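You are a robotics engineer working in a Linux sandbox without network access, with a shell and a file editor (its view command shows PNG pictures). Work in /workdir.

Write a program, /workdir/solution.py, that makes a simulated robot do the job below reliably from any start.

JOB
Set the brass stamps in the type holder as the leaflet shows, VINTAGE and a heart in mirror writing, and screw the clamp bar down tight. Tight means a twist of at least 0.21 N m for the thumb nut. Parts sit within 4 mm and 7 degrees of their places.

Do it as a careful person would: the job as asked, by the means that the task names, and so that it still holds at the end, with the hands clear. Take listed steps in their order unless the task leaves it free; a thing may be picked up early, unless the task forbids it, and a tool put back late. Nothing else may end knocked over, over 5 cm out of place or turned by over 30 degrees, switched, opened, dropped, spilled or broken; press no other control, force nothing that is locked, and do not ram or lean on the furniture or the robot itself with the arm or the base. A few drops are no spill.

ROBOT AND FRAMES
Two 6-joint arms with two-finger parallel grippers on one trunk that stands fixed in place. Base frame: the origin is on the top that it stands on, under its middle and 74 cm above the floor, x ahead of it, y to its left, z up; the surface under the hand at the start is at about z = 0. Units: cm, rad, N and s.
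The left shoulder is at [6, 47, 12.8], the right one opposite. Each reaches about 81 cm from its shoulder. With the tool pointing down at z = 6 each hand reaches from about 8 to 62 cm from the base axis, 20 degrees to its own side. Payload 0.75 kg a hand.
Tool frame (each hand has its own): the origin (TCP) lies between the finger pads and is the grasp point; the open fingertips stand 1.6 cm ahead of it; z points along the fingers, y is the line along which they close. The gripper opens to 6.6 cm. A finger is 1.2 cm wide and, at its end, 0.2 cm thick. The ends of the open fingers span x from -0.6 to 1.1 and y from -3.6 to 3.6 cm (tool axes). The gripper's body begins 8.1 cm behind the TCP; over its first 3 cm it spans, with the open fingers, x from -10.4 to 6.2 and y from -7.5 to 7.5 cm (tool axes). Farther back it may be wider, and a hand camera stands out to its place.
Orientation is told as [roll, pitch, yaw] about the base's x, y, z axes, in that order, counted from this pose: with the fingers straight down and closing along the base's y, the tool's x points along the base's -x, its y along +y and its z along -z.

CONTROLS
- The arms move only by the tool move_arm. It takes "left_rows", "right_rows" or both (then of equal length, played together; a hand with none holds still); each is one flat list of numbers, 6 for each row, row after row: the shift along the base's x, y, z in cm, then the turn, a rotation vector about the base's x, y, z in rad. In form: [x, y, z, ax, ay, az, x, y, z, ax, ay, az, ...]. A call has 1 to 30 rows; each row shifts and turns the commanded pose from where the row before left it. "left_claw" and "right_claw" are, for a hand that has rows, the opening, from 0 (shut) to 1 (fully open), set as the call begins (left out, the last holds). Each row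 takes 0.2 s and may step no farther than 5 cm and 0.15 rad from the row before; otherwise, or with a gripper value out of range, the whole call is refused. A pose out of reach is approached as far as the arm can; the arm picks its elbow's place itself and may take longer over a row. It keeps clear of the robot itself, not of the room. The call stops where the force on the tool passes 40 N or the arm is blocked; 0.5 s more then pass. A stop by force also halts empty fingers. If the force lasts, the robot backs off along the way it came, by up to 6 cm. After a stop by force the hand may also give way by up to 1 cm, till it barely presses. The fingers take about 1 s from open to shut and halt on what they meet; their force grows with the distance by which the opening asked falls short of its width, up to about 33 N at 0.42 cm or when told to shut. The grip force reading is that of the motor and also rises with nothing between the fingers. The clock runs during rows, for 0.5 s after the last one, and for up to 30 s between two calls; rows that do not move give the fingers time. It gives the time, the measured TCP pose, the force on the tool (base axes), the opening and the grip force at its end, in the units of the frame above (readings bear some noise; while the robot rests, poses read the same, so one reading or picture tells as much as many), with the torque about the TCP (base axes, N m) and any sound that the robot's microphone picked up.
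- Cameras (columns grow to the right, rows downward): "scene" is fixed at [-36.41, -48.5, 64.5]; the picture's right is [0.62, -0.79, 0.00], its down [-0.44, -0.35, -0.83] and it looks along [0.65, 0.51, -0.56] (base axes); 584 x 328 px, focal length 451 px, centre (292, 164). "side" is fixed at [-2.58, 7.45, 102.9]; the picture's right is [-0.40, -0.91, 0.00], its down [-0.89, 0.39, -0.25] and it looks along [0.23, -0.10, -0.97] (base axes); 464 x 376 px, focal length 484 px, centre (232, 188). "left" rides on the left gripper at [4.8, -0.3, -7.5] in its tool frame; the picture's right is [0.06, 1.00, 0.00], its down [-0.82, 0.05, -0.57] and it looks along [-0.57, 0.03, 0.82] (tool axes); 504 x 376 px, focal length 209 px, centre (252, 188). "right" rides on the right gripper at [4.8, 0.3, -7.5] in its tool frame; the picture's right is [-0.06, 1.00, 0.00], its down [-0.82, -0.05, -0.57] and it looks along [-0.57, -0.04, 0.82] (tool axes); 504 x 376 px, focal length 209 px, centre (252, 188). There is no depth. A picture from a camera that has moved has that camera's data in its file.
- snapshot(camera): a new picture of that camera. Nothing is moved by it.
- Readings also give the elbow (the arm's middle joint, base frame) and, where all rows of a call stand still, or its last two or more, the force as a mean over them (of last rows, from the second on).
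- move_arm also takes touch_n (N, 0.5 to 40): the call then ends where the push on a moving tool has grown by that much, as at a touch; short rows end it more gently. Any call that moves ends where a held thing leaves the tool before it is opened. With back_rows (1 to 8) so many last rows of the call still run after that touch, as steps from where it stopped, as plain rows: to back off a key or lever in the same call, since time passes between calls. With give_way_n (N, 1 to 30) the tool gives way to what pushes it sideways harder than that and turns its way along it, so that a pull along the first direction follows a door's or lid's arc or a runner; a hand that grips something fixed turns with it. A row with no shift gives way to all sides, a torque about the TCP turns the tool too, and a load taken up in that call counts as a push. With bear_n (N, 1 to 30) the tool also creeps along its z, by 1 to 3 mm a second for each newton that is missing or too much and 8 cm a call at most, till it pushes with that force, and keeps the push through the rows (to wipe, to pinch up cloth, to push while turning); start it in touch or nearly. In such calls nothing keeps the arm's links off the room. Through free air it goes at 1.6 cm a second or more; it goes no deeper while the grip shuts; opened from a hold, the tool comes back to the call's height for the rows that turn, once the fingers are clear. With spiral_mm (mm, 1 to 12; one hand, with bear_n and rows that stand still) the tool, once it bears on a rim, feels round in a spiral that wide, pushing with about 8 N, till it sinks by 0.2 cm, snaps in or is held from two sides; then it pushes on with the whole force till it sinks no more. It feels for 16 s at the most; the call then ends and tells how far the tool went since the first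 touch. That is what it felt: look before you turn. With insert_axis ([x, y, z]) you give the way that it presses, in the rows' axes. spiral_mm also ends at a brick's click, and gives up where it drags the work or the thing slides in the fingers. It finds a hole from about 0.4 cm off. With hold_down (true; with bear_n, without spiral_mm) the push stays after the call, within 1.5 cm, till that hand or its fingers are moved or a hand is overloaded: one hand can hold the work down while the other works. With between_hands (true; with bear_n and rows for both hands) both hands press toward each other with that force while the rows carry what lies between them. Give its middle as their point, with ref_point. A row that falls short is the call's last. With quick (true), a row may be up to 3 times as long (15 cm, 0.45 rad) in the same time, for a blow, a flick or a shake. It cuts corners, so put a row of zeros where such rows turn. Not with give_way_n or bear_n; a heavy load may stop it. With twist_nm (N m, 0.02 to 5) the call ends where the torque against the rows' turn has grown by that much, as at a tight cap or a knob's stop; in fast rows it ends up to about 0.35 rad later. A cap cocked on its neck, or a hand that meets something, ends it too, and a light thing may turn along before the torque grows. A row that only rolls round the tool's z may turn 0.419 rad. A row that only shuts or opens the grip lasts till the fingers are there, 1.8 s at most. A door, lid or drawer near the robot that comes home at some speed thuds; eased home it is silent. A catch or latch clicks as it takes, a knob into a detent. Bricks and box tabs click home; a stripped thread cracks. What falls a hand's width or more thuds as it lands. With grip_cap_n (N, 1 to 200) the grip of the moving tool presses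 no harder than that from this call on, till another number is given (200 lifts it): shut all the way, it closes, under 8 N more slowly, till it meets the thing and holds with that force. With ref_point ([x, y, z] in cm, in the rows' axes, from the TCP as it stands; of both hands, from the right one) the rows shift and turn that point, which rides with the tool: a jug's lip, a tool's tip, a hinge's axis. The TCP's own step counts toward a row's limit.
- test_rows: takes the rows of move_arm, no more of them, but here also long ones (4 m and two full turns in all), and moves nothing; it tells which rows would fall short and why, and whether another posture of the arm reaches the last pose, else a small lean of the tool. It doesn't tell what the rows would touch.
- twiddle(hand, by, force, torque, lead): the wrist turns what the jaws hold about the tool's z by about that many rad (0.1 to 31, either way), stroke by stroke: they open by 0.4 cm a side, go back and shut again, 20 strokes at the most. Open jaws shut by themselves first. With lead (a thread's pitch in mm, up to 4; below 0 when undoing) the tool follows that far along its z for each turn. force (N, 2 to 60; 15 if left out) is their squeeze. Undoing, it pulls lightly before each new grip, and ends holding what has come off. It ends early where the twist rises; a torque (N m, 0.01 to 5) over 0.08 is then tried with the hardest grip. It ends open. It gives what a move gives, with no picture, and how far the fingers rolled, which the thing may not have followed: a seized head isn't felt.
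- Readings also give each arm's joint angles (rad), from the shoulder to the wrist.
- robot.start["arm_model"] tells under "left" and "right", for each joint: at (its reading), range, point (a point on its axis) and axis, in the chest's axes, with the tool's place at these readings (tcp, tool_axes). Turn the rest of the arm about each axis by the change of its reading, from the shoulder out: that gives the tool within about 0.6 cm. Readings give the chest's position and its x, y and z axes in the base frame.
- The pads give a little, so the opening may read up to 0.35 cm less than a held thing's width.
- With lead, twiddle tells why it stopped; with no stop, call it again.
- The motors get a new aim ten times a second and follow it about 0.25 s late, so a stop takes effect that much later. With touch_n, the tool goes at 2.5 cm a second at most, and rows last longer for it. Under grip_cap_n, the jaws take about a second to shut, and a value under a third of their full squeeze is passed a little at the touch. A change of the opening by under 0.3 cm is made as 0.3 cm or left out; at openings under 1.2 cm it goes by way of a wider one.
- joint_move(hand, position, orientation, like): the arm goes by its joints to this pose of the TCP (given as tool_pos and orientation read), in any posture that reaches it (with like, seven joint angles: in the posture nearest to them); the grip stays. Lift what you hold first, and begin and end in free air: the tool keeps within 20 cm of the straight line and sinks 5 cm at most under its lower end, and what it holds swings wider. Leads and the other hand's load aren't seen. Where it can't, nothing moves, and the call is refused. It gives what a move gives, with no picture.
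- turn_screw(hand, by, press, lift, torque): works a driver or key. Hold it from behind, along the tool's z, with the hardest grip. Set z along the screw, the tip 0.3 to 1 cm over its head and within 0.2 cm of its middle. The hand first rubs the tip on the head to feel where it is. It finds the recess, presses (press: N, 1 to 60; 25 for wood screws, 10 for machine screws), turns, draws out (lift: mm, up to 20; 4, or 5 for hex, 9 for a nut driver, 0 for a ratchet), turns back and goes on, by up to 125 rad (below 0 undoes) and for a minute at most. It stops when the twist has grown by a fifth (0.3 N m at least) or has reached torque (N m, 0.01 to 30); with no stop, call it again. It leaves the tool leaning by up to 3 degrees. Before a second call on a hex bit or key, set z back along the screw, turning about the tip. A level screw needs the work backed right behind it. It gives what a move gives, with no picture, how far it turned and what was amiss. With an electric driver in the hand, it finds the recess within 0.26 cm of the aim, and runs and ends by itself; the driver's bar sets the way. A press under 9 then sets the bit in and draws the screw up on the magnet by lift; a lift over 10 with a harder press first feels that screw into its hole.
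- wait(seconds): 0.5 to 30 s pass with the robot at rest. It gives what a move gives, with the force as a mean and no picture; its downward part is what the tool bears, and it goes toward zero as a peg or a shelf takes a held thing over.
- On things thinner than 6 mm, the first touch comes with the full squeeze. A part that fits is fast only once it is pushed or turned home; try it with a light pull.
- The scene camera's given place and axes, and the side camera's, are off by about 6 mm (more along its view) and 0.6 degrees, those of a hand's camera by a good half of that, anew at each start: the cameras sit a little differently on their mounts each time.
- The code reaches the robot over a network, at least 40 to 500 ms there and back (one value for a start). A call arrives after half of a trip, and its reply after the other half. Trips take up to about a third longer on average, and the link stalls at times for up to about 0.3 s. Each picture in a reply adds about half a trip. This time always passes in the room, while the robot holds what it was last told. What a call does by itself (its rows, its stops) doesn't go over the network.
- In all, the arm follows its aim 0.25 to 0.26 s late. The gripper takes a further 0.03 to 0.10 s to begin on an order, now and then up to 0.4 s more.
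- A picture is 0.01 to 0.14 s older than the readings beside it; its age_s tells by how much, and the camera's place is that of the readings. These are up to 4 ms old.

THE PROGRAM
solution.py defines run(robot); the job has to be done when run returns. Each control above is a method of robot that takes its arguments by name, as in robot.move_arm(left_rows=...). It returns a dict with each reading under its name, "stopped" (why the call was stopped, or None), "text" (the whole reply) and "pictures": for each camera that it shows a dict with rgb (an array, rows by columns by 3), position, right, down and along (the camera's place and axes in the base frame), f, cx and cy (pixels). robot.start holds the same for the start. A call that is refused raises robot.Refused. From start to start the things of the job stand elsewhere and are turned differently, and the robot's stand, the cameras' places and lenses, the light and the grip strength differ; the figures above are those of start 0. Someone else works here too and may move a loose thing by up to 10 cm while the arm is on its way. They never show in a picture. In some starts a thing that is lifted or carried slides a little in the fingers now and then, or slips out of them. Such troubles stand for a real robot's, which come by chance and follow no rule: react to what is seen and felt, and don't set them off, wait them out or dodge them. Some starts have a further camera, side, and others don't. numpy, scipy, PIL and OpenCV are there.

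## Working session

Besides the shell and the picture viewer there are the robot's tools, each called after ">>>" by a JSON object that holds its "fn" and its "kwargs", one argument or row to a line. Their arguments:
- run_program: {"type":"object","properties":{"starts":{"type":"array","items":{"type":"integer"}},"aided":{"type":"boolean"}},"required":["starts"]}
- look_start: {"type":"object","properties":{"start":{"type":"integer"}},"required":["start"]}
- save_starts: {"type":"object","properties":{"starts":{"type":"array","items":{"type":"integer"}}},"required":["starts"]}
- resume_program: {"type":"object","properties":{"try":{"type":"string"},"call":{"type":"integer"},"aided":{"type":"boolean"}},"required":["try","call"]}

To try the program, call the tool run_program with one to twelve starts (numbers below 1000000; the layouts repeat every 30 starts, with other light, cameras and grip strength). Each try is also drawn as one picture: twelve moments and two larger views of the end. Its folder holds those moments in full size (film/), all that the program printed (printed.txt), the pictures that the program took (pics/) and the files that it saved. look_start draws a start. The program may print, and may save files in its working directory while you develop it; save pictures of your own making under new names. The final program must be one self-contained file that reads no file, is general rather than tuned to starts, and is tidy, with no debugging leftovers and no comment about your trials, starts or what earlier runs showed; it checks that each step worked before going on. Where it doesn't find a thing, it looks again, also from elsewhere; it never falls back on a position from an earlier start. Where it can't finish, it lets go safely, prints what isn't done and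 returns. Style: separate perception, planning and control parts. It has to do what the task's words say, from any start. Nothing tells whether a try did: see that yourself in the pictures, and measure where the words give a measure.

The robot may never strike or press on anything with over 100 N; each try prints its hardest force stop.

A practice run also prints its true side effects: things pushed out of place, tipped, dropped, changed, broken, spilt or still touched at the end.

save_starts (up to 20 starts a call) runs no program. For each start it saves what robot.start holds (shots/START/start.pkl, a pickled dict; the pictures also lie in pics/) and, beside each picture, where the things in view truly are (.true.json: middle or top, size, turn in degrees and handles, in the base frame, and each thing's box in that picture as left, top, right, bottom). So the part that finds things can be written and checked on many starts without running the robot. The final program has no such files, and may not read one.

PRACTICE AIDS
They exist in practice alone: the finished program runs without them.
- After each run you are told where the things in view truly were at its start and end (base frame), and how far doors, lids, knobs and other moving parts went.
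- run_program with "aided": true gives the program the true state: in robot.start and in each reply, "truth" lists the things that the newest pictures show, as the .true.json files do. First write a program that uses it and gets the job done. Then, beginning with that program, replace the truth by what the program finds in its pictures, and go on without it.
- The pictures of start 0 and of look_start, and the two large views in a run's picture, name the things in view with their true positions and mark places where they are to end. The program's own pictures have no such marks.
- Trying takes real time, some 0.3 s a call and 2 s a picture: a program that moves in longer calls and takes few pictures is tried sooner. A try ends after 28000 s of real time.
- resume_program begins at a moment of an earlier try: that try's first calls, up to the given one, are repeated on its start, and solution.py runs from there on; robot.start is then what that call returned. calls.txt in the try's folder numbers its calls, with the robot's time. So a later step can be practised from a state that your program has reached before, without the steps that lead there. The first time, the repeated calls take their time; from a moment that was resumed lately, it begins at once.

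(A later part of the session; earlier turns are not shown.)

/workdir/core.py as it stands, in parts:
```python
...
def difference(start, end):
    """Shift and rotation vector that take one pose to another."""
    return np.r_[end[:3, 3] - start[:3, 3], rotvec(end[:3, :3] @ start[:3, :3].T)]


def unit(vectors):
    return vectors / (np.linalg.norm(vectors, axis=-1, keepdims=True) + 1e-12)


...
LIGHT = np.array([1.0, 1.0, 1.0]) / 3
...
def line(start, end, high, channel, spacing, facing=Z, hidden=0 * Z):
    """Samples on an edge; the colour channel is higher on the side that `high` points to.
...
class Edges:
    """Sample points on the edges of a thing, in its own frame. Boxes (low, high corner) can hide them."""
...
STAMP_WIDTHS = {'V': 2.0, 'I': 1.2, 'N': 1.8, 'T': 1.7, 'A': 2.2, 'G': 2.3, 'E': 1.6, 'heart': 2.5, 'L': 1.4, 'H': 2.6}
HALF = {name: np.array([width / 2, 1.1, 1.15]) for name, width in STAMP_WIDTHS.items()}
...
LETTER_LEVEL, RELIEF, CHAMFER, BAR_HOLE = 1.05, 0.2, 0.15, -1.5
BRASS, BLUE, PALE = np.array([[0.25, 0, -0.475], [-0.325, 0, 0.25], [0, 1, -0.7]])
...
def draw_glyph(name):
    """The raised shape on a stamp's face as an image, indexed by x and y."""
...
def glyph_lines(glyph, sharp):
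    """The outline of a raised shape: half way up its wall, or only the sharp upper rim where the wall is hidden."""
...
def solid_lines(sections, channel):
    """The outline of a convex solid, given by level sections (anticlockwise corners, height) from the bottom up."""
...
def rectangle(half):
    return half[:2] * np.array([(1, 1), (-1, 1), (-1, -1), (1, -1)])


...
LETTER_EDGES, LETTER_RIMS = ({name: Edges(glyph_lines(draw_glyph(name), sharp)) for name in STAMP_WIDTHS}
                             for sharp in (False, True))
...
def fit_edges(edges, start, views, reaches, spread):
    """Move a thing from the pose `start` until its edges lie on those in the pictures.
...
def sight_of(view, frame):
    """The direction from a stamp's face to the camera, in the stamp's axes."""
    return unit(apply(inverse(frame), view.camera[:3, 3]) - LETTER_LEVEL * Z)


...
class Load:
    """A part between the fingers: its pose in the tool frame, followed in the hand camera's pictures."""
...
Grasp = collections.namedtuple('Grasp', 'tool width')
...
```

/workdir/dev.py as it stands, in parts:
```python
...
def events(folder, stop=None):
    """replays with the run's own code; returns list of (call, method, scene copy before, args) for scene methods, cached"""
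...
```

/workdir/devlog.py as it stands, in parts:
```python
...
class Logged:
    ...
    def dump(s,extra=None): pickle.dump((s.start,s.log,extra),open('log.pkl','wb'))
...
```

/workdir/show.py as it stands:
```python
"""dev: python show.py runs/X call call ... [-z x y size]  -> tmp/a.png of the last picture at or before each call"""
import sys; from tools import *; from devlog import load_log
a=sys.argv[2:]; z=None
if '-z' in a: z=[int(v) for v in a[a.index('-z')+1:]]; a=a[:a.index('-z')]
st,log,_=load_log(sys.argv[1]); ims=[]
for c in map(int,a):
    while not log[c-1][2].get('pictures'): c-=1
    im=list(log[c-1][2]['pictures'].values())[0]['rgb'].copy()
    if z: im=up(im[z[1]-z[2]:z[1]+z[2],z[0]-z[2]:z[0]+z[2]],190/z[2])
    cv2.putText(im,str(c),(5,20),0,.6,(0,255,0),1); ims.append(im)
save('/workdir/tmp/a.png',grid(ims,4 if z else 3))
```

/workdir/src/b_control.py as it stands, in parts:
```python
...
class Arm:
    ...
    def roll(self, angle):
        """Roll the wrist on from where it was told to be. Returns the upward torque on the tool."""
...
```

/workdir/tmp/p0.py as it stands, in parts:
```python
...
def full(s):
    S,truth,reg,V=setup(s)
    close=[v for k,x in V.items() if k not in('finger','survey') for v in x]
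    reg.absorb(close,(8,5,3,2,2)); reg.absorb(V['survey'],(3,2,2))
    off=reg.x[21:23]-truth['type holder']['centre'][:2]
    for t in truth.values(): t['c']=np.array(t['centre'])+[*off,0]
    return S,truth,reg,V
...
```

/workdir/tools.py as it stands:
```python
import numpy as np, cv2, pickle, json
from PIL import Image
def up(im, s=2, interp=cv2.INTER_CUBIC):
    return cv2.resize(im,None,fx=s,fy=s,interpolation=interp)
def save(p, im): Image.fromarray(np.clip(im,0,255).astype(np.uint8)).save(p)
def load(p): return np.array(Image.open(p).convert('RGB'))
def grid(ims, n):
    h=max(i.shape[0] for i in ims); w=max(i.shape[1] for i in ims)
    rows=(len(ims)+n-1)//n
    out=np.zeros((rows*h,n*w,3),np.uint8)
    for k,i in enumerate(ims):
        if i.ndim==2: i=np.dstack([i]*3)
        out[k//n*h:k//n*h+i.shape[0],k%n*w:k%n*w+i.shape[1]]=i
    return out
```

>>> {"fn": "run_program", "kwargs": {
  "starts": [64,65,68,71,72,75,80,83],
  "aided": true
}}

```text
start 64: the program ran to its end; ended at 1009 s after 576 calls; force stops 0; side effects: none; picture: runs/015_start64/film.png
truly, at the start (base frame, cm): type holder middle [17.8, 2.7, 2.6], turned -102.0 degrees; letter v stamp middle [38.3, 21.8, 2.3], turned 88.0 degrees; letter i stamp middle [45.5, -24.2, 1.1], turned 81.0 degrees; letter n stamp middle [29.8, -1.6, 2.3], turned 25.0 degrees; letter t stamp middle [33.2, 4.6, 2.3], turned 115.0 degrees; letter a stamp middle [15.3, -19.8, 2.3], turned 83.0 degrees; letter g stamp middle [34.6, -17.2, 2.3], turned -148.0 degrees; letter e stamp middle [26.1, -27.5, 2.3], turned 132.0 degrees; heart stamp middle [34.4, -0.3, 2.3], turned -150.0 degrees; blue clamp bar middle [27.5, 32.8, 1.6], turned -5.0 degrees; thumb nut middle [31.7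, 21.0, 1.7], turned 158.0 degrees; letter h stamp middle [37.5, 14.0, 2.3], turned -90.0 degrees; type board middle [29.0, 2.0, 0.6], turned -90.0 degrees; leaflet middle [53.7, 1.9, 13.3], turned -90.0 degrees; letter l stamp middle [37.5, -9.5, 2.3], turned -94.0 degrees
truly, at the end (base frame, cm): type holder middle [17.8, 2.6, 2.6], turned -102.0 degrees; letter v stamp middle [15.0, -11.1, 3.7], turned -102.0 degrees; letter i stamp middle [15.3, -9.5, 3.7], turned 78.0 degrees; letter n stamp middle [15.6, -8.0, 3.7], turned 78.0 degrees; letter t stamp middle [16.0, -6.3, 3.7], turned -102.0 degrees; letter a stamp middle [16.4, -4.4, 3.7], turned -102.0 degrees; letter g stamp middle [16.9, -2.2, 3.7], turned -102.0 degrees; letter e stamp middle [17.2, -0.4, 3.7], turned -102.0 degrees; heart stamp middle [17.6, 1.6, 3.7], turned -102.0 degrees; blue clamp bar middle [18.7, 6.6, 3.0], turned -102.0 degrees; thumb nut middle [19.0, 8.0, 4.1], turned 15.0 degrees; letter h stamp middle [37.5, 14.0, 2.3], turned -90.0 degrees; letter l stamp middle [37.5, -9.5, 2.3], turned -94.0 degrees
[576] Done: the line is set and the clamp is tight.

start 65: the program ran to its end; ended at 1158 s after 610 calls; force stops 0; side effects: none; picture: runs/015_start65/film.png
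truly, at the start (base frame, cm): type holder middle [14.9, -10.0, 2.6], turned 78.0 degrees; letter v stamp middle [33.0, 15.6, 2.3], turned -171.0 degrees; letter i stamp middle [40.5, -26.9, 2.3], turned 141.0 degrees; letter n stamp middle [46.0, -30.0, 1.1], turned -93.0 degrees; letter t stamp middle [33.4, 6.8, 2.3], turned -60.0 degrees; letter a stamp middle [27.7, -20.0, 2.3], turned 10.0 degrees; letter g stamp middle [33.0, -18.3, 2.3], turned 175.0 degrees; letter e stamp middle [29.1, 0.6, 2.3], turned -55.0 degrees; heart stamp middle [35.8, -4.6, 2.3], turned 140.0 degrees; blue clamp bar middle [30.3, 26.6, 1.6], turned 128.0 degrees; thumb nut middle [22.2, 25.7, 1.7], turned 158.0 degrees; letter h stamp middle [37.5, 9.0, 2.3], turned -90.0 degrees; letter l stamp middle [37.5, -14.5, 2.3], turned -94.0 degrees; type board middle [29.0, -3.0, 0.6], turned -90.0 degrees; leaflet middle [53.5, -3.0, 13.3], turned -90.0 degrees
truly, at the end (base frame, cm): type holder middle [14.9, -10.0, 2.6], turned 78.0 degrees; letter v stamp middle [17.7, 3.7, 3.7], turned 78.0 degrees; letter i stamp middle [17.5, 2.1, 3.7], turned -102.0 degrees; letter n stamp middle [17.2, 0.6, 3.7], turned 78.0 degrees; letter t stamp middle [16.7, -1.1, 3.7], turned 78.0 degrees; letter a stamp middle [16.4, -3.0, 3.7], turned 78.0 degrees; letter g stamp middle [15.9, -5.2, 3.7], turned 78.0 degrees; letter e stamp middle [15.5, -7.1, 3.7], turned 78.0 degrees; heart stamp middle [15.1, -9.1, 3.7], turned 78.0 degrees; blue clamp bar middle [14.1, -14.0, 3.0], turned 79.0 degrees; thumb nut middle [13.8, -15.4, 4.1], turned 42.0 degrees; letter l stamp middle [37.5, -14.5, 2.3], turned -94.0 degrees; letter h stamp middle [37.5, 9.0, 2.3], turned -90.0 degrees
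[610] Done: the line is set and the clamp is tight.

start 68: the program ran to its end; ended at 1098 s after 665 calls; force stops 0; side effects: none; picture: runs/015_start68/film.png
truly, at the start (base frame, cm): type holder middle [29.9, -8.0, 2.6], turned 93.0 degrees; letter v stamp middle [41.7, -4.0, 2.3], turned 169.0 degrees; letter i stamp middle [21.6, -20.4, 2.3], turned -140.0 degrees; letter n stamp middle [35.5, -41.3, 0.9], turned 136.0 degrees; letter t stamp middle [42.8, -9.3, 2.3], turned 8.0 degrees; letter a stamp middle [25.5, -38.4, 2.3], turned 47.0 degrees; letter g stamp middle [37.6, -3.6, 2.3], turned -73.0 degrees; letter e stamp middle [36.5, -16.3, 2.3], turned -150.0 degrees; heart stamp middle [38.9, -25.4, 2.3], turned 37.0 degrees; blue clamp bar middle [42.0, 14.5, 1.6], turned -86.0 degrees; thumb nut middle [37.7, 23.8, 1.3], turned -177.0 degrees; letter h stamp middle [42.5, 4.0, 2.3], turned -90.0 degrees; type board middle [34.0, -8.0, 0.6], turned -90.0 degrees; letter l stamp middle [42.5, -19.5, 2.3], turned -94.0 degrees; leaflet middle [58.6, -8.4, 13.3], turned -90.0 degrees
truly, at the end (base frame, cm): type holder middle [29.8, -8.1, 2.6], turned 92.0 degrees; letter v stamp middle [29.2, 5.9, 3.7], turned 92.0 degrees; letter i stamp middle [29.3, 4.3, 3.7], turned 92.0 degrees; letter n stamp middle [29.3, 2.7, 3.7], turned -88.0 degrees; letter t stamp middle [29.4, 1.0, 3.7], turned 92.0 degrees; letter a stamp middle [29.5, -1.0, 3.7], turned 92.0 degrees; letter g stamp middle [29.6, -3.2, 3.7], turned 92.0 degrees; letter e stamp middle [29.7, -5.1, 3.7], turned 92.0 degrees; heart stamp middle [29.8, -7.1, 3.7], turned 92.0 degrees; blue clamp bar middle [30.0, -12.1, 3.0], turned 92.0 degrees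; thumb nut middle [30.0, -13.6, 4.1], turned -38.0 degrees; letter l stamp middle [42.5, -19.6, 2.3], turned -94.0 degrees; leaflet middle [44.9, 79.0, 13.3], turned -90.0 degrees; type board middle [34.0, -8.1, 0.6], turned -90.0 degrees
[221] Setback: the left arm was stopped: stopped in row 4 (left hand): the held thing left the tool; the commanded pose is now the measured one
[241] Setback: the left arm was stopped: stopped in row 4 (left hand): the held thing left the tool; the commanded pose is now the measured one
[339] Setback: the right arm was stopped: stopped in row 10 (right hand): the held thing left the tool; the commanded pose is now the measured one
[665] Done: the line is set and the clamp is tight.

start 71: the program ran to its end; ended at 957 s after 571 calls; force stops 0; side effects: none; picture: runs/015_start71/film.png
truly, at the start (base frame, cm): type holder middle [26.0, 10.5, 2.6], turned -90.0 degrees; letter v stamp middle [33.3, -3.1, 2.3], turned -158.0 degrees; letter i stamp middle [25.3, -21.2, 2.3], turned -168.0 degrees; letter n stamp middle [15.7, -4.7, 2.3], turned -97.0 degrees; letter t stamp middle [40.5, -0.5, 2.3], turned 4.0 degrees; letter a stamp middle [45.0, -20.7, 1.1], turned 69.0 degrees; letter g stamp middle [40.0, -12.1, 2.3], turned 135.0 degrees; letter e stamp middle [20.1, -19.0, 2.3], turned -114.0 degrees; heart stamp middle [33.7, 6.6, 2.3], turned -41.0 degrees; blue clamp bar middle [26.9, 33.4, 1.6], turned 161.0 degrees; thumb nut middle [38.8, 39.1, 1.2], turned 29.0 degrees; letter h stamp middle [37.5, 19.0, 2.3], turned -90.0 degrees; letter l stamp middle [37.5, -4.5, 2.3], turned -94.0 degrees; leaflet middle [53.5, 7.0, 13.3], turned -90.0 degrees; type board middle [29.0, 7.0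, 0.6], turned -90.0 degrees
truly, at the end (base frame, cm): type holder middle [26.0, 10.5, 2.6], turned -90.0 degrees; letter v stamp middle [25.9, -3.5, 3.7], turned -90.0 degrees; letter i stamp middle [25.9, -1.9, 3.7], turned 90.0 degrees; letter n stamp middle [25.9, -0.4, 3.7], turned 90.0 degrees; letter t stamp middle [25.9, 1.4, 3.7], turned -90.0 degrees; letter a stamp middle [25.9, 3.3, 3.7], turned -90.0 degrees; letter g stamp middle [26.0, 5.6, 3.7], turned -90.0 degrees; letter e stamp middle [26.0, 7.5, 3.7], turned -90.0 degrees; heart stamp middle [26.0, 9.5, 3.7], turned -90.0 degrees; blue clamp bar middle [26.0, 14.5, 3.0], turned -90.0 degrees; thumb nut middle [26.0, 16.0, 4.1], turned -33.0 degrees; letter h stamp middle [37.5, 19.0, 2.3], turned -90.0 degrees; type board middle [29.0, 7.0, 0.6], turned -90.0 degrees
[115] Setback: not found: A
[571] Done: the line is set and the clamp is tight.

start 72: the program ran to its end; ended at 1489 s after 742 calls; force stops 0; side effects: none; picture: runs/015_start72/film.png
truly, at the start (base frame, cm): type holder middle [21.7, 9.1, 2.6], turned -95.0 degrees; letter v stamp middle [41.1, -15.9, 2.3], turned -164.0 degrees; letter i stamp middle [14.2, -22.3, 1.2], turned 177.0 degrees; letter n stamp middle [28.8, -26.6, 2.3], turned -148.0 degrees; letter t stamp middle [32.6, -9.8, 2.3], turned -18.0 degrees; letter a stamp middle [15.5, -27.7, 2.3], turned 95.0 degrees; letter g stamp middle [35.8, -21.1, 2.3], turned 68.0 degrees; letter e stamp middle [21.5, -36.0, 0.8], turned 169.0 degrees; heart stamp middle [40.6, -8.6, 2.3], turned 164.0 degrees; blue clamp bar middle [37.0, 19.5, 1.6], turned -86.0 degrees; thumb nut middle [29.9, 25.9, 1.7], turned 171.0 degrees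; letter h stamp middle [37.5, 9.0, 2.3], turned -90.0 degrees; type board middle [29.0, -3.0, 0.6], turned -90.0 degrees; leaflet middle [53.5, -3.0, 13.3], turned -90.0 degrees; letter l stamp middle [37.5, -14.5, 2.3], turned -94.0 degrees
truly, at the end (base frame, cm): type holder middle [21.7, 9.1, 2.6], turned -95.0 degrees; letter v stamp middle [20.5, -4.8, 3.7], turned -95.0 degrees; letter i stamp middle [20.7, -3.2, 3.7], turned 85.0 degrees; letter n stamp middle [20.7, -1.7, 3.7], turned -95.0 degrees; letter t stamp middle [20.9, 0.0, 3.7], turned -95.0 degrees; letter a stamp middle [21.1, 2.0, 3.7], turned -95.0 degrees; letter g stamp middle [21.2, 4.2, 3.7], turned -95.0 degrees; letter e stamp middle [21.4, 6.1, 3.7], turned -95.0 degrees; heart stamp middle [21.7, 8.2, 3.7], turned -95.0 degrees; blue clamp bar middle [22.0, 13.2, 3.0], turned -95.0 degrees; thumb nut middle [22.2, 14.6, 4.1], turned 59.0 degrees; letter l stamp middle [37.5, -14.5, 2.3], turned -94.0 degrees; letter h stamp middle [37.5, 9.0, 2.3], turned -90.0 degrees
[125] Setback: not found: nut
[259] Setback: I is not where it was put
[563] Setback: the left arm was stopped: stopped in row 5 (left hand): the held thing left the tool; the commanded pose is now the measured one
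[742] Done: the line is set and the clamp is tight.

start 75: the program ran to its end; ended at 873 s after 560 calls; force stops 0; side effects: none; picture: runs/015_start75/film.png
truly, at the start (base frame, cm): type holder middle [21.0, 5.5, 2.6], turned -90.0 degrees; letter v stamp middle [35.3, 8.2, 2.3], turned 104.0 degrees; letter i stamp middle [37.6, -21.5, 2.3], turned -62.0 degrees; letter n stamp middle [24.6, -14.0, 2.3], turned 130.0 degrees; letter t stamp middle [31.1, 18.7, 2.3], turned 25.0 degrees; letter a stamp middle [29.0, -31.7, 1.1], turned 164.0 degrees; letter g stamp middle [28.4, 10.4, 2.3], turned -14.0 degrees; letter e stamp middle [15.1, -2.0, 2.3], turned -83.0 degrees; heart stamp middle [36.0, 2.0, 2.3], turned -109.0 degrees; blue clamp bar middle [32.7, 30.1, 1.6], turned -111.0 degrees; thumb nut middle [14.3, 16.8, 1.7], turned -62.0 degrees; letter l stamp middle [32.5, -9.5, 2.3], turned -94.0 degrees; leaflet middle [48.5, 2.0, 13.3], turned -90.0 degrees; type board middle [24.0, 2.0, 0.6], turned -90.0 degrees; letter h stamp middle [32.5, 14.0, 2.3], turned -90.0 degrees
truly, at the end (base frame, cm): type holder middle [21.0, 5.5, 2.6], turned -90.0 degrees; letter v stamp middle [21.0, -8.5, 3.7], turned -90.0 degrees; letter i stamp middle [21.0, -6.9, 3.7], turned 90.0 degrees; letter n stamp middle [21.0, -5.4, 3.7], turned -90.0 degrees; letter t stamp middle [21.0, -3.6, 3.7], turned -90.0 degrees; letter a stamp middle [21.0, -1.7, 3.7], turned -90.0 degrees; letter g stamp middle [21.0, 0.5, 3.7], turned -90.0 degrees; letter e stamp middle [21.0, 2.5, 3.7], turned -90.0 degrees; heart stamp middle [21.0, 4.5, 3.7], turned -90.0 degrees; blue clamp bar middle [21.0, 9.5, 3.0], turned -90.0 degrees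; thumb nut middle [21.0, 11.0, 4.1], turned -158.0 degrees; letter h stamp middle [32.5, 14.0, 2.3], turned -90.0 degrees; letter l stamp middle [32.5, -9.5, 2.3], turned -94.0 degrees
[560] Done: the line is set and the clamp is tight.

start 80: the program ran to its end; ended at 967 s after 527 calls; force stops 0; side effects: none; picture: runs/015_start80/film.png
truly, at the start (base frame, cm): type holder middle [31.0, 0.5, 2.6], turned -90.0 degrees; letter v stamp middle [38.3, 0.8, 2.3], turned 34.0 degrees; letter i stamp middle [45.7, -37.1, 0.6], turned 177.0 degrees; letter n stamp middle [26.8, -22.7, 2.3], turned 72.0 degrees; letter t stamp middle [45.0, -22.9, 2.3], turned 61.0 degrees; letter a stamp middle [33.2, -35.9, 1.1], turned -66.0 degrees; letter g stamp middle [37.6, -15.8, 2.3], turned 60.0 degrees; letter e stamp middle [21.8, -11.1, 2.3], turned -151.0 degrees; heart stamp middle [42.8, -5.8, 2.3], turned 174.0 degrees; blue clamp bar middle [46.2, 28.4, 1.5], turned -56.0 degrees; thumb nut middle [20.8, -1.1, 1.7], turned -73.0 degrees; letter h stamp middle [42.5, 9.0, 2.3], turned -90.0 degrees; type board middle [34.0, -3.0, 0.6], turned -90.0 degrees; leaflet middle [58.5, -3.0, 13.3], turned -90.0 degrees; letter l stamp middle [42.5, -14.5, 2.3], turned -94.0 degrees
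truly, at the end (base frame, cm): type holder middle [31.0, 0.5, 2.6], turned -90.0 degrees; letter v stamp middle [31.0, -13.5, 3.7], turned -90.0 degrees; letter i stamp middle [30.9, -11.9, 3.7], turned -90.0 degrees; letter n stamp middle [31.0, -10.3, 3.7], turned -90.0 degrees; letter t stamp middle [30.9, -8.6, 3.7], turned -90.0 degrees; letter a stamp middle [30.9, -6.6, 3.7], turned -90.0 degrees; letter g stamp middle [30.9, -4.4, 3.7], turned -90.0 degrees; letter e stamp middle [30.9, -2.5, 3.7], turned -90.0 degrees; heart stamp middle [31.0, -0.4, 3.7], turned -90.0 degrees; blue clamp bar middle [30.9, 4.6, 3.0], turned -89.0 degrees; thumb nut middle [31.0, 6.0, 4.1], turned -151.0 degrees; letter l stamp middle [42.5, -14.5, 2.3], turned -94.0 degrees; letter h stamp middle [42.5, 9.0, 2.3], turned -90.0 degrees
[527] Done: the line is set and the clamp is tight.

start 83: the program ran to its end; ended at 1020 s after 598 calls; force stops 0; side effects: none; picture: runs/015_start83/film.png
truly, at the start (base frame, cm): type holder middle [20.1, -3.2, 2.6], turned 114.0 degrees; letter v stamp middle [35.3, -0.5, 2.3], turned 86.0 degrees; letter i stamp middle [32.2, -27.7, 2.3], turned -15.0 degrees; letter n stamp middle [15.1, -30.4, 2.3], turned 157.0 degrees; letter t stamp middle [32.7, 6.9, 2.3], turned -123.0 degrees; letter a stamp middle [27.7, -41.6, 1.1], turned 12.0 degrees; letter g stamp middle [41.2, -23.8, 2.3], turned 102.0 degrees; letter e stamp middle [19.0, -22.2, 2.3], turned 146.0 degrees; heart stamp middle [34.3, -10.6, 2.3], turned -174.0 degrees; blue clamp bar middle [33.6, 17.8, 1.6], turned -151.0 degrees; thumb nut middle [23.0, 21.4, 1.7], turned 69.0 degrees; letter h stamp middle [37.5, 4.0, 2.3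], turned -90.0 degrees; letter l stamp middle [37.5, -19.5, 2.3], turned -94.0 degrees; leaflet middle [54.2, -9.6, 13.3], turned -92.0 degrees; type board middle [29.0, -8.0, 0.6], turned -90.0 degrees
truly, at the end (base frame, cm): type holder middle [20.1, -3.1, 2.6], turned 114.0 degrees; letter v stamp middle [14.5, 9.7, 3.7], turned 113.0 degrees; letter i stamp middle [15.2, 8.3, 3.7], turned -67.0 degrees; letter n stamp middle [15.8, 6.8, 3.7], turned 113.0 degrees; letter t stamp middle [16.5, 5.2, 3.7], turned 113.0 degrees; letter a stamp middle [17.3, 3.5, 3.7], turned 113.0 degrees; letter g stamp middle [18.2, 1.4, 3.7], turned 113.0 degrees; letter e stamp middle [19.0, -0.4, 3.7], turned 113.0 degrees; heart stamp middle [19.8, -2.3, 3.7], turned 113.0 degrees; blue clamp bar middle [21.7, -6.7, 3.0], turned 115.0 degrees; thumb nut middle [22.3, -8.1, 4.1], turned -178.0 degrees; letter l stamp middle [37.5, -19.5, 2.3], turned -94.0 degrees; leaflet middle [39.9, 79.0, 13.3], turned -90.0 degrees; type board middle [29.0, -8.0, 0.6], turned -90.0 degrees
[269] Setback: the right arm was stopped: stopped in row 5 (right hand): the held thing left the tool; the commanded pose is now the measured one
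[598] Done: the line is set and the clamp is tight.
```

```bash
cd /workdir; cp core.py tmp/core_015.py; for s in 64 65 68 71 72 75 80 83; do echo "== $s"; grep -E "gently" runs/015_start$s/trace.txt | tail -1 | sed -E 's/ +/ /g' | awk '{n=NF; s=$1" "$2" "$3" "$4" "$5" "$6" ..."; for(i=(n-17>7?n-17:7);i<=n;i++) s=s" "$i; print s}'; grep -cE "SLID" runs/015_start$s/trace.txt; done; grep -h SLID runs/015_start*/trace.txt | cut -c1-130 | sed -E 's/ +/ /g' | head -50
```

```text
== 64
554 gently 30.1 True idle 0.07 ... 0.05 0.07 0.08 0.05 0.03 0.07 0.08 0.06 0.08 0.13 0.17 0.31 0.3 0.32 0.38] [-5.52 0.04 4.15]
2
== 65
591 gently 30.0 True idle 0.09 ... 0.1 0.07 0.03 0.1 0.08 0.09 0.13 0.1 0.15 0.24 0.14 0.36 0.37 0.38 0.41] [-5.57 0.01 4.18]
3
== 68
645 gently 30.6 True idle 0.08 ... 0.12 0.1 0.13 0.07 0.05 0.1 0.1 0.09 0.08 0.12 0.19 0.23 0.32 0.34 0.38] [-5.57 0.46 4.23]
3
== 71
552 gently 30.1 True idle 0.08 ... 0.1 0.09 0.06 0.04 0.08 0.1 0.11 0.06 0.22 0.27 0.31 0.35 0.34 0.37 0.47] [-5.7 -0.05 4.19]
3
== 72
723 gently 29.9 True idle 0.07 ... 0.08 0.07 0.06 0.08 0.11 0.07 0.1 0.05 0.05 0.03 0.1 0.2 0.1 0.36 0.38] [-5.48 -0.05 4.23]
2
== 75
541 gently 30.0 True idle 0.07 ... 0.04 0.08 0.07 0.09 0.02 0.1 0.08 0.18 0.18 0.22 0.3 0.3 0.34 0.35 0.42] [-5.56 0.03 4.26]
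1
== 80
505 gently 30.0 True idle 0.07 ... 0.06 0.04 0.03 0.09 0.02 0.07 0.06 0.08 0.09 0.13 0.24 0.24 0.32 0.36 0.42] [-5.58 -0.01 4.09]
3
== 83
579 gently 32.6 True idle 0.08 ... [0.23 0.29 0.37 0.2 0.35 0.35 0.34] [-5.54 0.18 4.16]
0
 190 in hand True fit [-0.03 0. -5.17] sup 0.81 SLID [ 0.06 -0.2 -2.67] 
 207 in hand True fit [ 0.26 -0.1 8.72] sup 0.95 SLID [ 0.19 -0.16 6.09] 
 275 in hand True fit [0.09 0.19 2.49] sup 0.97 SLID [0.04 0.19 2.11] 
 304 in hand True fit [ 0.17 0.14 -0.07] sup 0.97 SLID [ 0.02 0.21 -2.29] 
 326 in hand True fit [-0.1 0.11 -1.99] sup 0.90 SLID [-0.1 0.03 -5.24] 
 383 in hand True fit [0.21 0.32 2.61] sup 0.98 SLID [ 0.07 0.33 -0.07] 
 445 in hand True fit [0.01 0.01 0.21] sup 0.91 SLID [0.02 0.25 1.1 ] 
 530 in hand True fit [-0.03 0.36 6.74] sup 0.94 SLID [-0.03 0.23 5.53] 
 245 in hand True fit [0.19 0.28 1.36] sup 0.98 SLID [0.08 0.3 0.52] 
 285 in hand True fit [ 0.04 -0.1 8.74] sup 0.37 SLID [-0.25 0.54 0.91] wide 0.78
 301 in hand True fit [0.07 0.29 2.03] sup 0.97 SLID [0.06 0.27 2.39] 
 240 in hand True fit [ 0.15 -0.02 7.41] sup 0.92 SLID [ 0.2 -0.14 7.73] 
 463 in hand True fit [-0.03 -0.15 -3.42] sup 0.96 SLID [ 0.04 -0.19 -3. ] 
 128 in hand True fit [ 0.31 -0.4 3.63] sup 0.98 SLID [ 0.13 -0.15 1.88] 
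 157 in hand True fit [ 0.03 -0.07 1.2 ] sup 0.78 SLID [ 0.05 0.14 11.09] wide 0.97
 159 in hand True fit [ 0.2 -0.83 -4.9 ] sup 0.82 SLID [ 0.16 -0.7 -5.87] 
 243 in hand True fit [ 0.03 -0.07 -1.77] sup 0.89 SLID [ 0.11 -0.22 2.99] 
```

View /workdir/runs/015_start72/film.png

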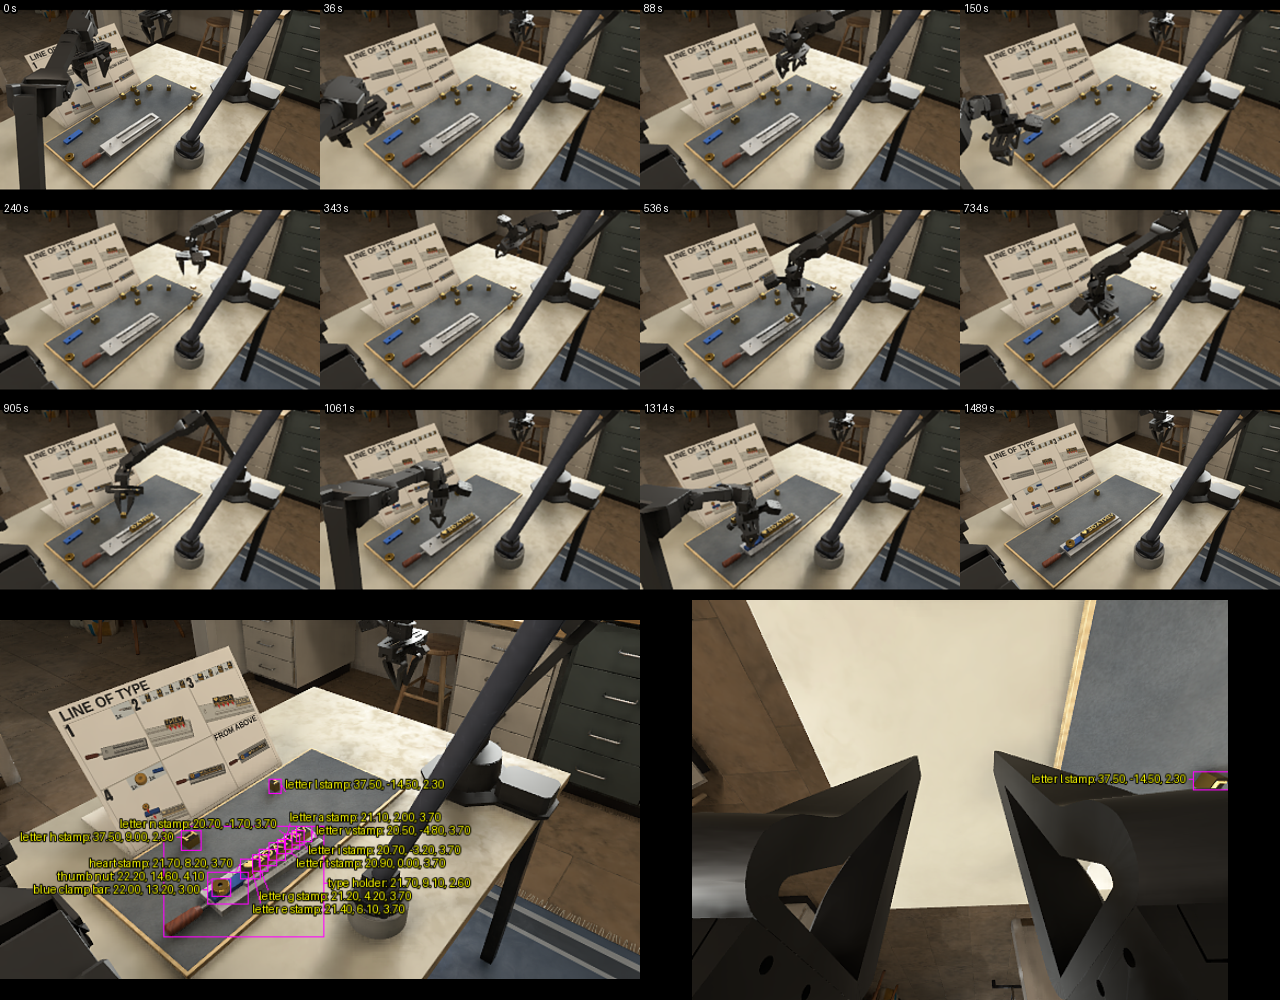

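```bash
cd /workdir && f(){ awk -v a=$2 -v b=$3 '$1>=a && $1<=b' runs/015_start$1/trace.txt | sed -E 's/ +/ /g' | cut -c1-175; }; echo 68; f 68 205 275 | grep -v track; f 68 325 352| grep -v track; echo 72; f 72 60 125; f 72 228 262
```

```text
68
 205 in hand True fit [0.17 0.08 4.38] sup 0.94 
 206 release [26.34 3.34 1.2 ] yaw 146 tilt 0 F [0.3, 1.5, 1.1]
 209 check N [26.42 3.27 1.15] yaw 146 tilt 0 | true [26.4 3.22] z 1.18 yaw -34 tilt 0
 211 PICK N left [25.09 18.22 2.27] yaw -121 tilt 0 lean 0 open 4.0 cost 0.0 -> seat
 220 in hand True fit [ 0.1 -0.03 1.03] sup 0.98 
 221 !!!! Setback: the left arm was stopped: stopped in row 4 (left hand): the held thing left the tool; the commanded pose is now the measured one
 232 inspected [25.09 18.22 2.27] sought [] unknown []
 232 [24.87 17.9 2.32] yaw 58 tilt 0 | N [26.24 3.55 1.2 ] yaw -36 tilt 0 | true [26.22 3.43] z 1.18 yaw -35 tilt 0
 232 PICK N left [24.87 17.9 2.32] yaw -122 tilt 0 lean 0 open 4.0 cost 0.0 -> seat
 240 in hand True fit [0.09 0.04 1.41] sup 0.98 
 241 !!!! Setback: the left arm was stopped: stopped in row 4 (left hand): the held thing left the tool; the commanded pose is now the measured one
 252 inspected [24.87 17.9 2.32] sought [] unknown []
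 252 [24.85 17.83 2.32] yaw 57 tilt 0 | N [26.15 3.56 1.2 ] yaw -36 tilt 0 | true [26.12 3.44] z 1.18 yaw -36 tilt 0
 252 PICK N left [24.85 17.83 2.32] yaw -123 tilt 0 lean 0 open 4.0 cost 0.0 -> seat
 262 in hand True fit [0.05 0.04 0.67] sup 0.98 
 263 held [ 0.35 -0. 1.67] want [0.22 0. 1.6 ] w 2.1 f 28.2
 266 in hand True fit [0.03 0.05 0.05] sup 0.94 
 269 in hand True fit [0.05 0.01 0.36] sup 0.93 
 274 lined [-0. -0.05 -0.05]
 275 lower (-0.45, 0, 0.05) at [-0.43 -0.03 0.13] True F [0.7, 0.0, 1.3]
 326 check A [ 7.2 -0.03 2.53] yaw -0 tilt 0 | true [ 7.21 -0.08] z 2.58 yaw -0 tilt 0
 326 PICK G right [37.75 -3.48 2.29] yaw -78 tilt 0 lean 0 open 4.0 cost 0.1 -> seat
 337 in hand True fit [-0.01 0.1 -0.52] sup 0.97 
 338 held [ 0.18 -0. 1.57] want [0.27 0. 1.6 ] w 2.12 f 28.2
 339 !!!! Setback: the right arm was stopped: stopped in row 10 (right hand): the held thing left the tool; the commanded pose is now the measured one
 349 inspected [37.75 -3.48 2.29] sought [] unknown []
 349 [35.24 -2.96 2.31] yaw -38 tilt 0 | G [ 4.77 -5.52 1.19] yaw -131 tilt 0 | true [ 4.72 -5.55] z 1.18 yaw -129 tilt 0
 349 PICK G right [35.24 -2.96 2.31] yaw -38 tilt 0 lean 0 open 4.0 cost 0.1 -> seat
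72
 67 survey done: holder [21.89 9.01 1.12] yaw -95 tilt 0 sought ['V', 'E', 'bar', 'nut'] unknown [[28.0, 27.0], [43.0, 8.0], [37.0, 20.0], [43.0, -15.0], [22.0, -35.0], [43.0,
 77 inspected [28. 27.46 1.28] sought ['V', 'E', 'bar', 'nut'] unknown [[30.0, 28.0], [43.0, 8.0], [37.0, 20.0], [43.0, -15.0], [22.0, -35.0], [43.0, -5.0]]
 86 inspected [42.62 7.5 1.82] sought ['V', 'E', 'bar', 'nut'] unknown [[30.0, 28.0], [37.0, 20.0], [43.0, -15.0], [22.0, -35.0], [43.0, -5.0]]
 96 inspected [37.46 19.67 1.82] sought ['V', 'E', 'nut'] unknown [[30.0, 28.0], [43.0, -15.0], [22.0, -35.0], [43.0, -5.0]]
 96 [37.16 19.48 1.65] yaw -86 tilt 0 | bar [-11.71 14.35 0.53] yaw 9 tilt 0 | true [-11.69 14.34] z 0.48 yaw 9 tilt 0
 106 inspected [ 42.62 -15.07 1.49] sought ['E', 'nut'] unknown [[30.0, 28.0], [22.0, -35.0], [43.0, -5.0]]
 106 [ 41.28 -16.01 2.31] yaw -164 tilt 0 | V [23.36 21.35 1.19] yaw -69 tilt 0 | true [23.21 21.51] z 1.18 yaw -69 tilt 0
 115 inspected [ 21.86 -35.21 0.95] sought ['nut'] unknown [[30.0, 28.0], [43.0, -5.0]]
 115 [ 21.62 -36.12 0.8 ] yaw -30 tilt 90 | E [44.96 3.76 -0.32] yaw 65 tilt 90 | true [44.95 3.73] z -0.32 yaw -96 tilt 90
 125 inspected [42.62 -5.38 1.82] sought ['nut'] unknown [[30.0, 28.0]]
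 125 [40.78 -8.73 2.33] yaw 164 tilt 0 | heart [16.02 20.32 1.21] yaw -101 tilt 0 | true [15.99 20.37] z 1.18 yaw -101 tilt 0
 125 !!!! Setback: not found: nut
 125 survey
 228 check V [13.97 -0.01 2.53] yaw -0 tilt 0 | true [14.04 0.12] z 2.58 yaw 0 tilt 0
 229 PICK I right [ 14.33 -22.38 1.18] yaw -4 tilt 0 lean 0 open 4.0 cost 0.1 -> seat
 237 in hand True fit [-0.07 0.12 -0.32] sup 0.82 
 238 held [ 0.69 -0. 1.61] want [0.62 0. 1.6 ] w 2.1 f 28.2
 240 in hand True fit [ 0.15 -0.02 7.41] sup 0.92 SLID [ 0.2 -0.14 7.73] 
 243 in hand True fit [-0.05 0.09 -1.03] sup 0.99 
 245 lined [-0.04 -0.04 0.03]
 246 lower (-0.45, 0, 0.05) at [-0.58 0.04 0.17] True F [-0.5, 0.9, 9.5]
 247 release [12.47 -0.03 2.76] yaw -0 tilt 0 F [2.0, 5.9, -1.4]
 250 confirm I False [0. 0. 0.] 0.41
 259 inspected [20.79 -3.38 3.65] sought ['I'] unknown []
 259 [20.68 -4.91 3.67] yaw -95 tilt 0 | V [14.05 0.02 2.55] yaw -0 tilt 0 | true [14.04 0.12] z 2.58 yaw 0 tilt 0
 259 !!!! Setback: I is not where it was put
 259 survey
```

```bash
cd /workdir && f(){ awk -v a=$2 -v b=$3 '$1>=a && $1<=b' runs/015_start$1/trace.txt | sed -E 's/ +/ /g' | cut -c1-175; }; f 72 260 372 | grep -v "in hand\|track"; python show.py runs/015_start72 237 240 243 250 252 254 256 258 -z 250 130 80
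```

```text
 309 confirm bar True [-0.03 0.03 -0.01] 0.67
 309 confirm nut True [ 0.06 0.05 -0.12] 0.78
 309 survey done: holder [21.86 9.04 1.12] yaw -95 tilt 0 sought [] unknown []
 310 PICK I left [20.84 -2.95 3.68] yaw -96 tilt 0 lean 0 open 4.0 cost 0.3 -> seat
 319 held [-0.02 -0. 1.65] want [-0.08 0. 1.6 ] w 2.1 f 28.4
 326 lined [-0.02 -0.05 0.01]
 327 lower (-0.45, 0, 0.05) at [-0.52 -0.01 0.03] True F [-0.9, 1.9, 1.0]
 328 release [12.5 0.03 2.6 ] yaw -0 tilt 1 F [-2.3, 9.3, -0.4]
 331 check I [12.6 0.03 2.53] yaw 0 tilt 0 | true [12.44 0.08] z 2.58 yaw -180 tilt 0
 332 PICK N right [ 28.95 -26.71 2.34] yaw -148 tilt 0 lean 0 open 4.0 cost 0.0 -> seat
 340 held [0.18 0. 1.47] want [0.32 0. 1.6 ] w 2.11 f 28.3
 345 lined [ 0.04 0. -0.06]
 346 lower (-0.45, 0, 0.05) at [-0.48 0.02 0.06] True F [0.5, 0.1, 2.2]
 347 release [10.88 -0.04 2.6 ] yaw 0 tilt 0 F [2.6, 7.2, -0.7]
 350 check N [10.86 -0.04 2.53] yaw 0 tilt 0 | true [10.84 0.04] z 2.58 yaw 0 tilt 0
 350 PICK T right [32.79 -9.85 2.31] yaw -18 tilt 0 lean 0 open 4.0 cost 0.1 -> seat
 358 held [ 0.35 -0. 1.72] want [0.37 0. 1.6 ] w 2.11 f 27.9
 369 lined [0.04 0.06 0.03]
 370 lower (-0.45, 0, 0.05) at [-0.43 -0.01 -0.01] True F [0.2, 0.5, 0.6]
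 371 release [ 9.2 -0.04 2.53] yaw -0 tilt 0 F [2.1, 9.8, -1.5]
```

View /workdir/tmp/a.png

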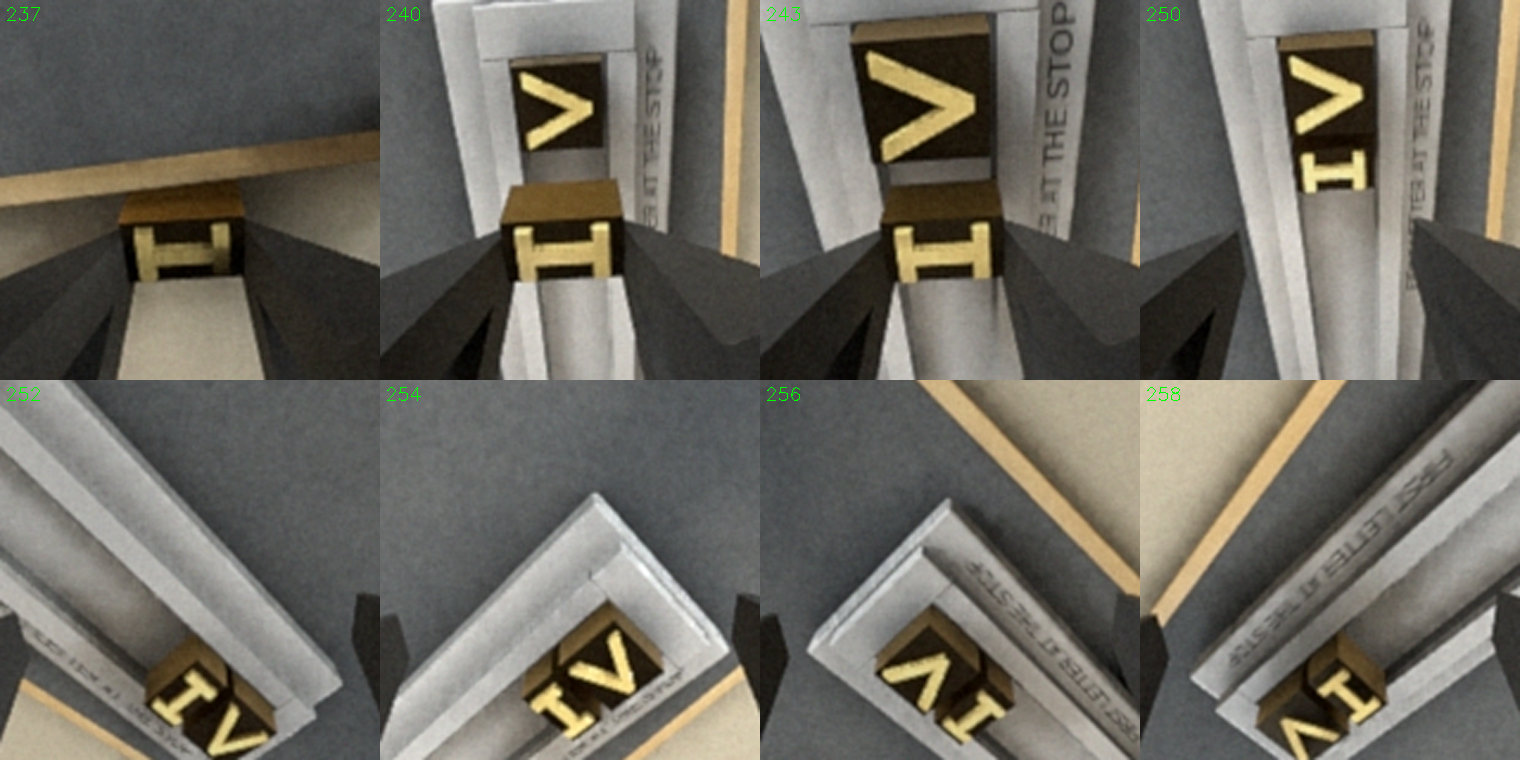

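```bash
cd /workdir && cat > tmp/mkholds.py <<'EOF'
import sys; sys.path.insert(0,'/workdir')
from dev import *; from core import *
import glob
H=[]
for f in sys.argv[1:]:
    ev,robot=events(f)
    for i,n,ld,a,k,r in ev:
        if n!='follow': continue
        v=a[0]; v.rgb=np.clip(v.rgb[:260,130:380],0,255).astype(np.uint8); v.free=v.free[:260,130:380].copy(); v.centre=v.centre-(130,0)
        v.camera=robot_mount=None
        ld.grasp=Grasp(*ld.grasp)
        if ld.first_seen is None: H.append([f[5:],ld,[]])
        H[-1][2].append((i,v))
    sc=[e[2] for e in ev if e[1]=='track'][0]
    for h in H:
        if h[0]==f[5:]:
            for i,v in h[2]: v.camera=sc.registration.mounts[v.hand]
    del ev,robot
pickle.dump(H,open('tmp/holds.pkl','wb')); print(len(H))
EOF
python tmp/mkholds.py runs/015_start{64,65,68,71,72,75,80,83} 2>&1 | tail -3
```

```text
116
```

```bash
cd /workdir && cat > tmp/d11.py <<'EOF'
import sys; sys.path.insert(0,'/workdir')
from dev import *; from core import *
import copy
H=pickle.load(open('tmp/holds.pkl','rb'))
def body(name): return solid_lines([(rectangle(HALF[name] - CHAMFER), -1.15), (rectangle(HALF[name]), CHAMFER - 1.15),(rectangle(HALF[name]), 1.15 - RELIEF)], BRASS)
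def border(name):
    c=np.c_[rectangle(HALF[name]),np.full(4,1.15-RELIEF)]
    return [line(a,b,unit(np.cross(b-a,Z))-Z,LIGHT,.12,unit(np.cross(b-a,Z))) for a,b in zip(c,np.roll(c,-1,0))]
def foot(name):
    c=np.c_[rectangle(HALF[name]),np.full(4,CHAMFER-1.15)]
    return [line(a,b,Z,BRASS,.12,unit(np.cross(b-a,Z))) for a,b in zip(c,np.roll(c,-1,0))]
M={'rims':LETTER_RIMS,'all':{n:Edges(glyph_lines(draw_glyph(n),True)+body(n)+border(n)) for n in STAMP_WIDTHS},
 'all2':{n:Edges(glyph_lines(draw_glyph(n),True)+body(n)*2+border(n)) for n in STAMP_WIDTHS}}
if __name__=='__main__':
  for key,E in M.items():
    A=[];D=[]
    for tag,ld,vs in H:
        if ld.name not in STAMP_WIDTHS or sight_of(vs[0][1],ld.frame)[2]<.45: continue
        fits=[]
        for i,v in vs:
            v=copy.copy(v); v.rgb=v.rgb.astype(np.float32)
            F,s=fit_edges(E[ld.name],ld.frame,[v],(0.3, 0.3, 0.2, 0.1, 0.1),Load.SLIDING); fits.append(np.r_[(difference(ld.frame,F)*[1,1,1,57,57,57])[[0,2,4]],s])
        A.append(fits[0]); D+=[f-fits[0] for f in fits[1:]]
        if key=='all2':
            d=np.array(fits)-fits[0]
            if np.abs(d[:,:3]/[.15,.15,3]).max()>1: print(tag,ld.name,[i for i,_ in vs],*np.array(fits))
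    A,D=np.array(A),np.array(D)
    print(key,'abs med',np.median(A,0),'sd',A.std(0),'diff p50',np.percentile(np.abs(D),50,0),'p90',np.percentile(np.abs(D),90,0))
EOF
python tmp/d11.py
```

```text
rims abs med [0.06 0.02 1.26 0.97] sd [0.07 0.1  1.99 0.05] diff p50 [0.03 0.04 0.85 0.02] p90 [0.08 0.14 2.89 0.09]
all abs med [0.05 0.01 0.   0.88] sd [0.06 0.1  0.61 0.09] diff p50 [0.02 0.03 0.24 0.05] p90 [0.05 0.13 1.16 0.13]
015_start64 I [222, 225, 228] [ 0.29 -0.28  4.91  0.4 ] [ 0.04  0.04 -0.16  0.94] [ 0.05  0.   -0.63  0.91]
015_start65 N [230, 234, 236] [0.   0.06 0.   0.93] [0.01 0.04 0.2  0.91] [ 0.02 -0.11 -2.7   0.75]
015_start65 T [272, 275, 278] [ 0.05  0.01 -0.26  0.93] [0.05 0.24 1.12 0.84] [0.1  0.12 0.94 0.73]
015_start65 A [298, 301, 304] [0.01 0.18 0.52 0.8 ] [0.02 0.12 0.57 0.91] [ 0.04  0.35 -0.52  0.68]
015_start68 E [380, 383, 386] [-0.01  0.17 -0.19  0.87] [-0.06  0.57 -4.15  0.95] [-0.03  0.51 -3.94  0.91]
015_start71 T [242, 245, 247] [0.12 0.01 0.04 0.8 ] [0.15 0.37 5.44 0.76] [0.14 0.36 9.2  0.77]
015_start71 A [298, 301, 304] [-0.    0.08  0.28  0.79] [-0.02  0.41  1.15  0.91] [0.04 0.28 0.79 0.7 ]
015_start75 T [218, 221, 225] [ 0.07 -0.07 -0.4   0.95] [0.07 0.15 0.71 0.89] [0.14 0.01 0.54 0.84]
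015_start75 A [276, 280, 283] [-0.03  0.21  1.24  0.83] [0.   0.09 0.81 0.83] [ 0.07 -0.05  0.66  0.73]
015_start83 E [332, 335, 338] [-0.04  0.12  0.05  0.82] [ 0.09 -0.04  3.08  0.69] [ 0.01 -0.02 -0.3   0.79]
015_start83 heart [351, 354, 357] [ 0.07  0.05 -0.02  0.96] [0.07 0.3  0.9  0.97] [0.08 0.28 0.59 0.89]
all2 abs med [0.05 0.02 0.04 0.85] sd [0.06 0.1  0.68 0.11] diff p50 [0.02 0.04 0.28 0.07] p90 [0.05 0.15 1.2  0.19]
```

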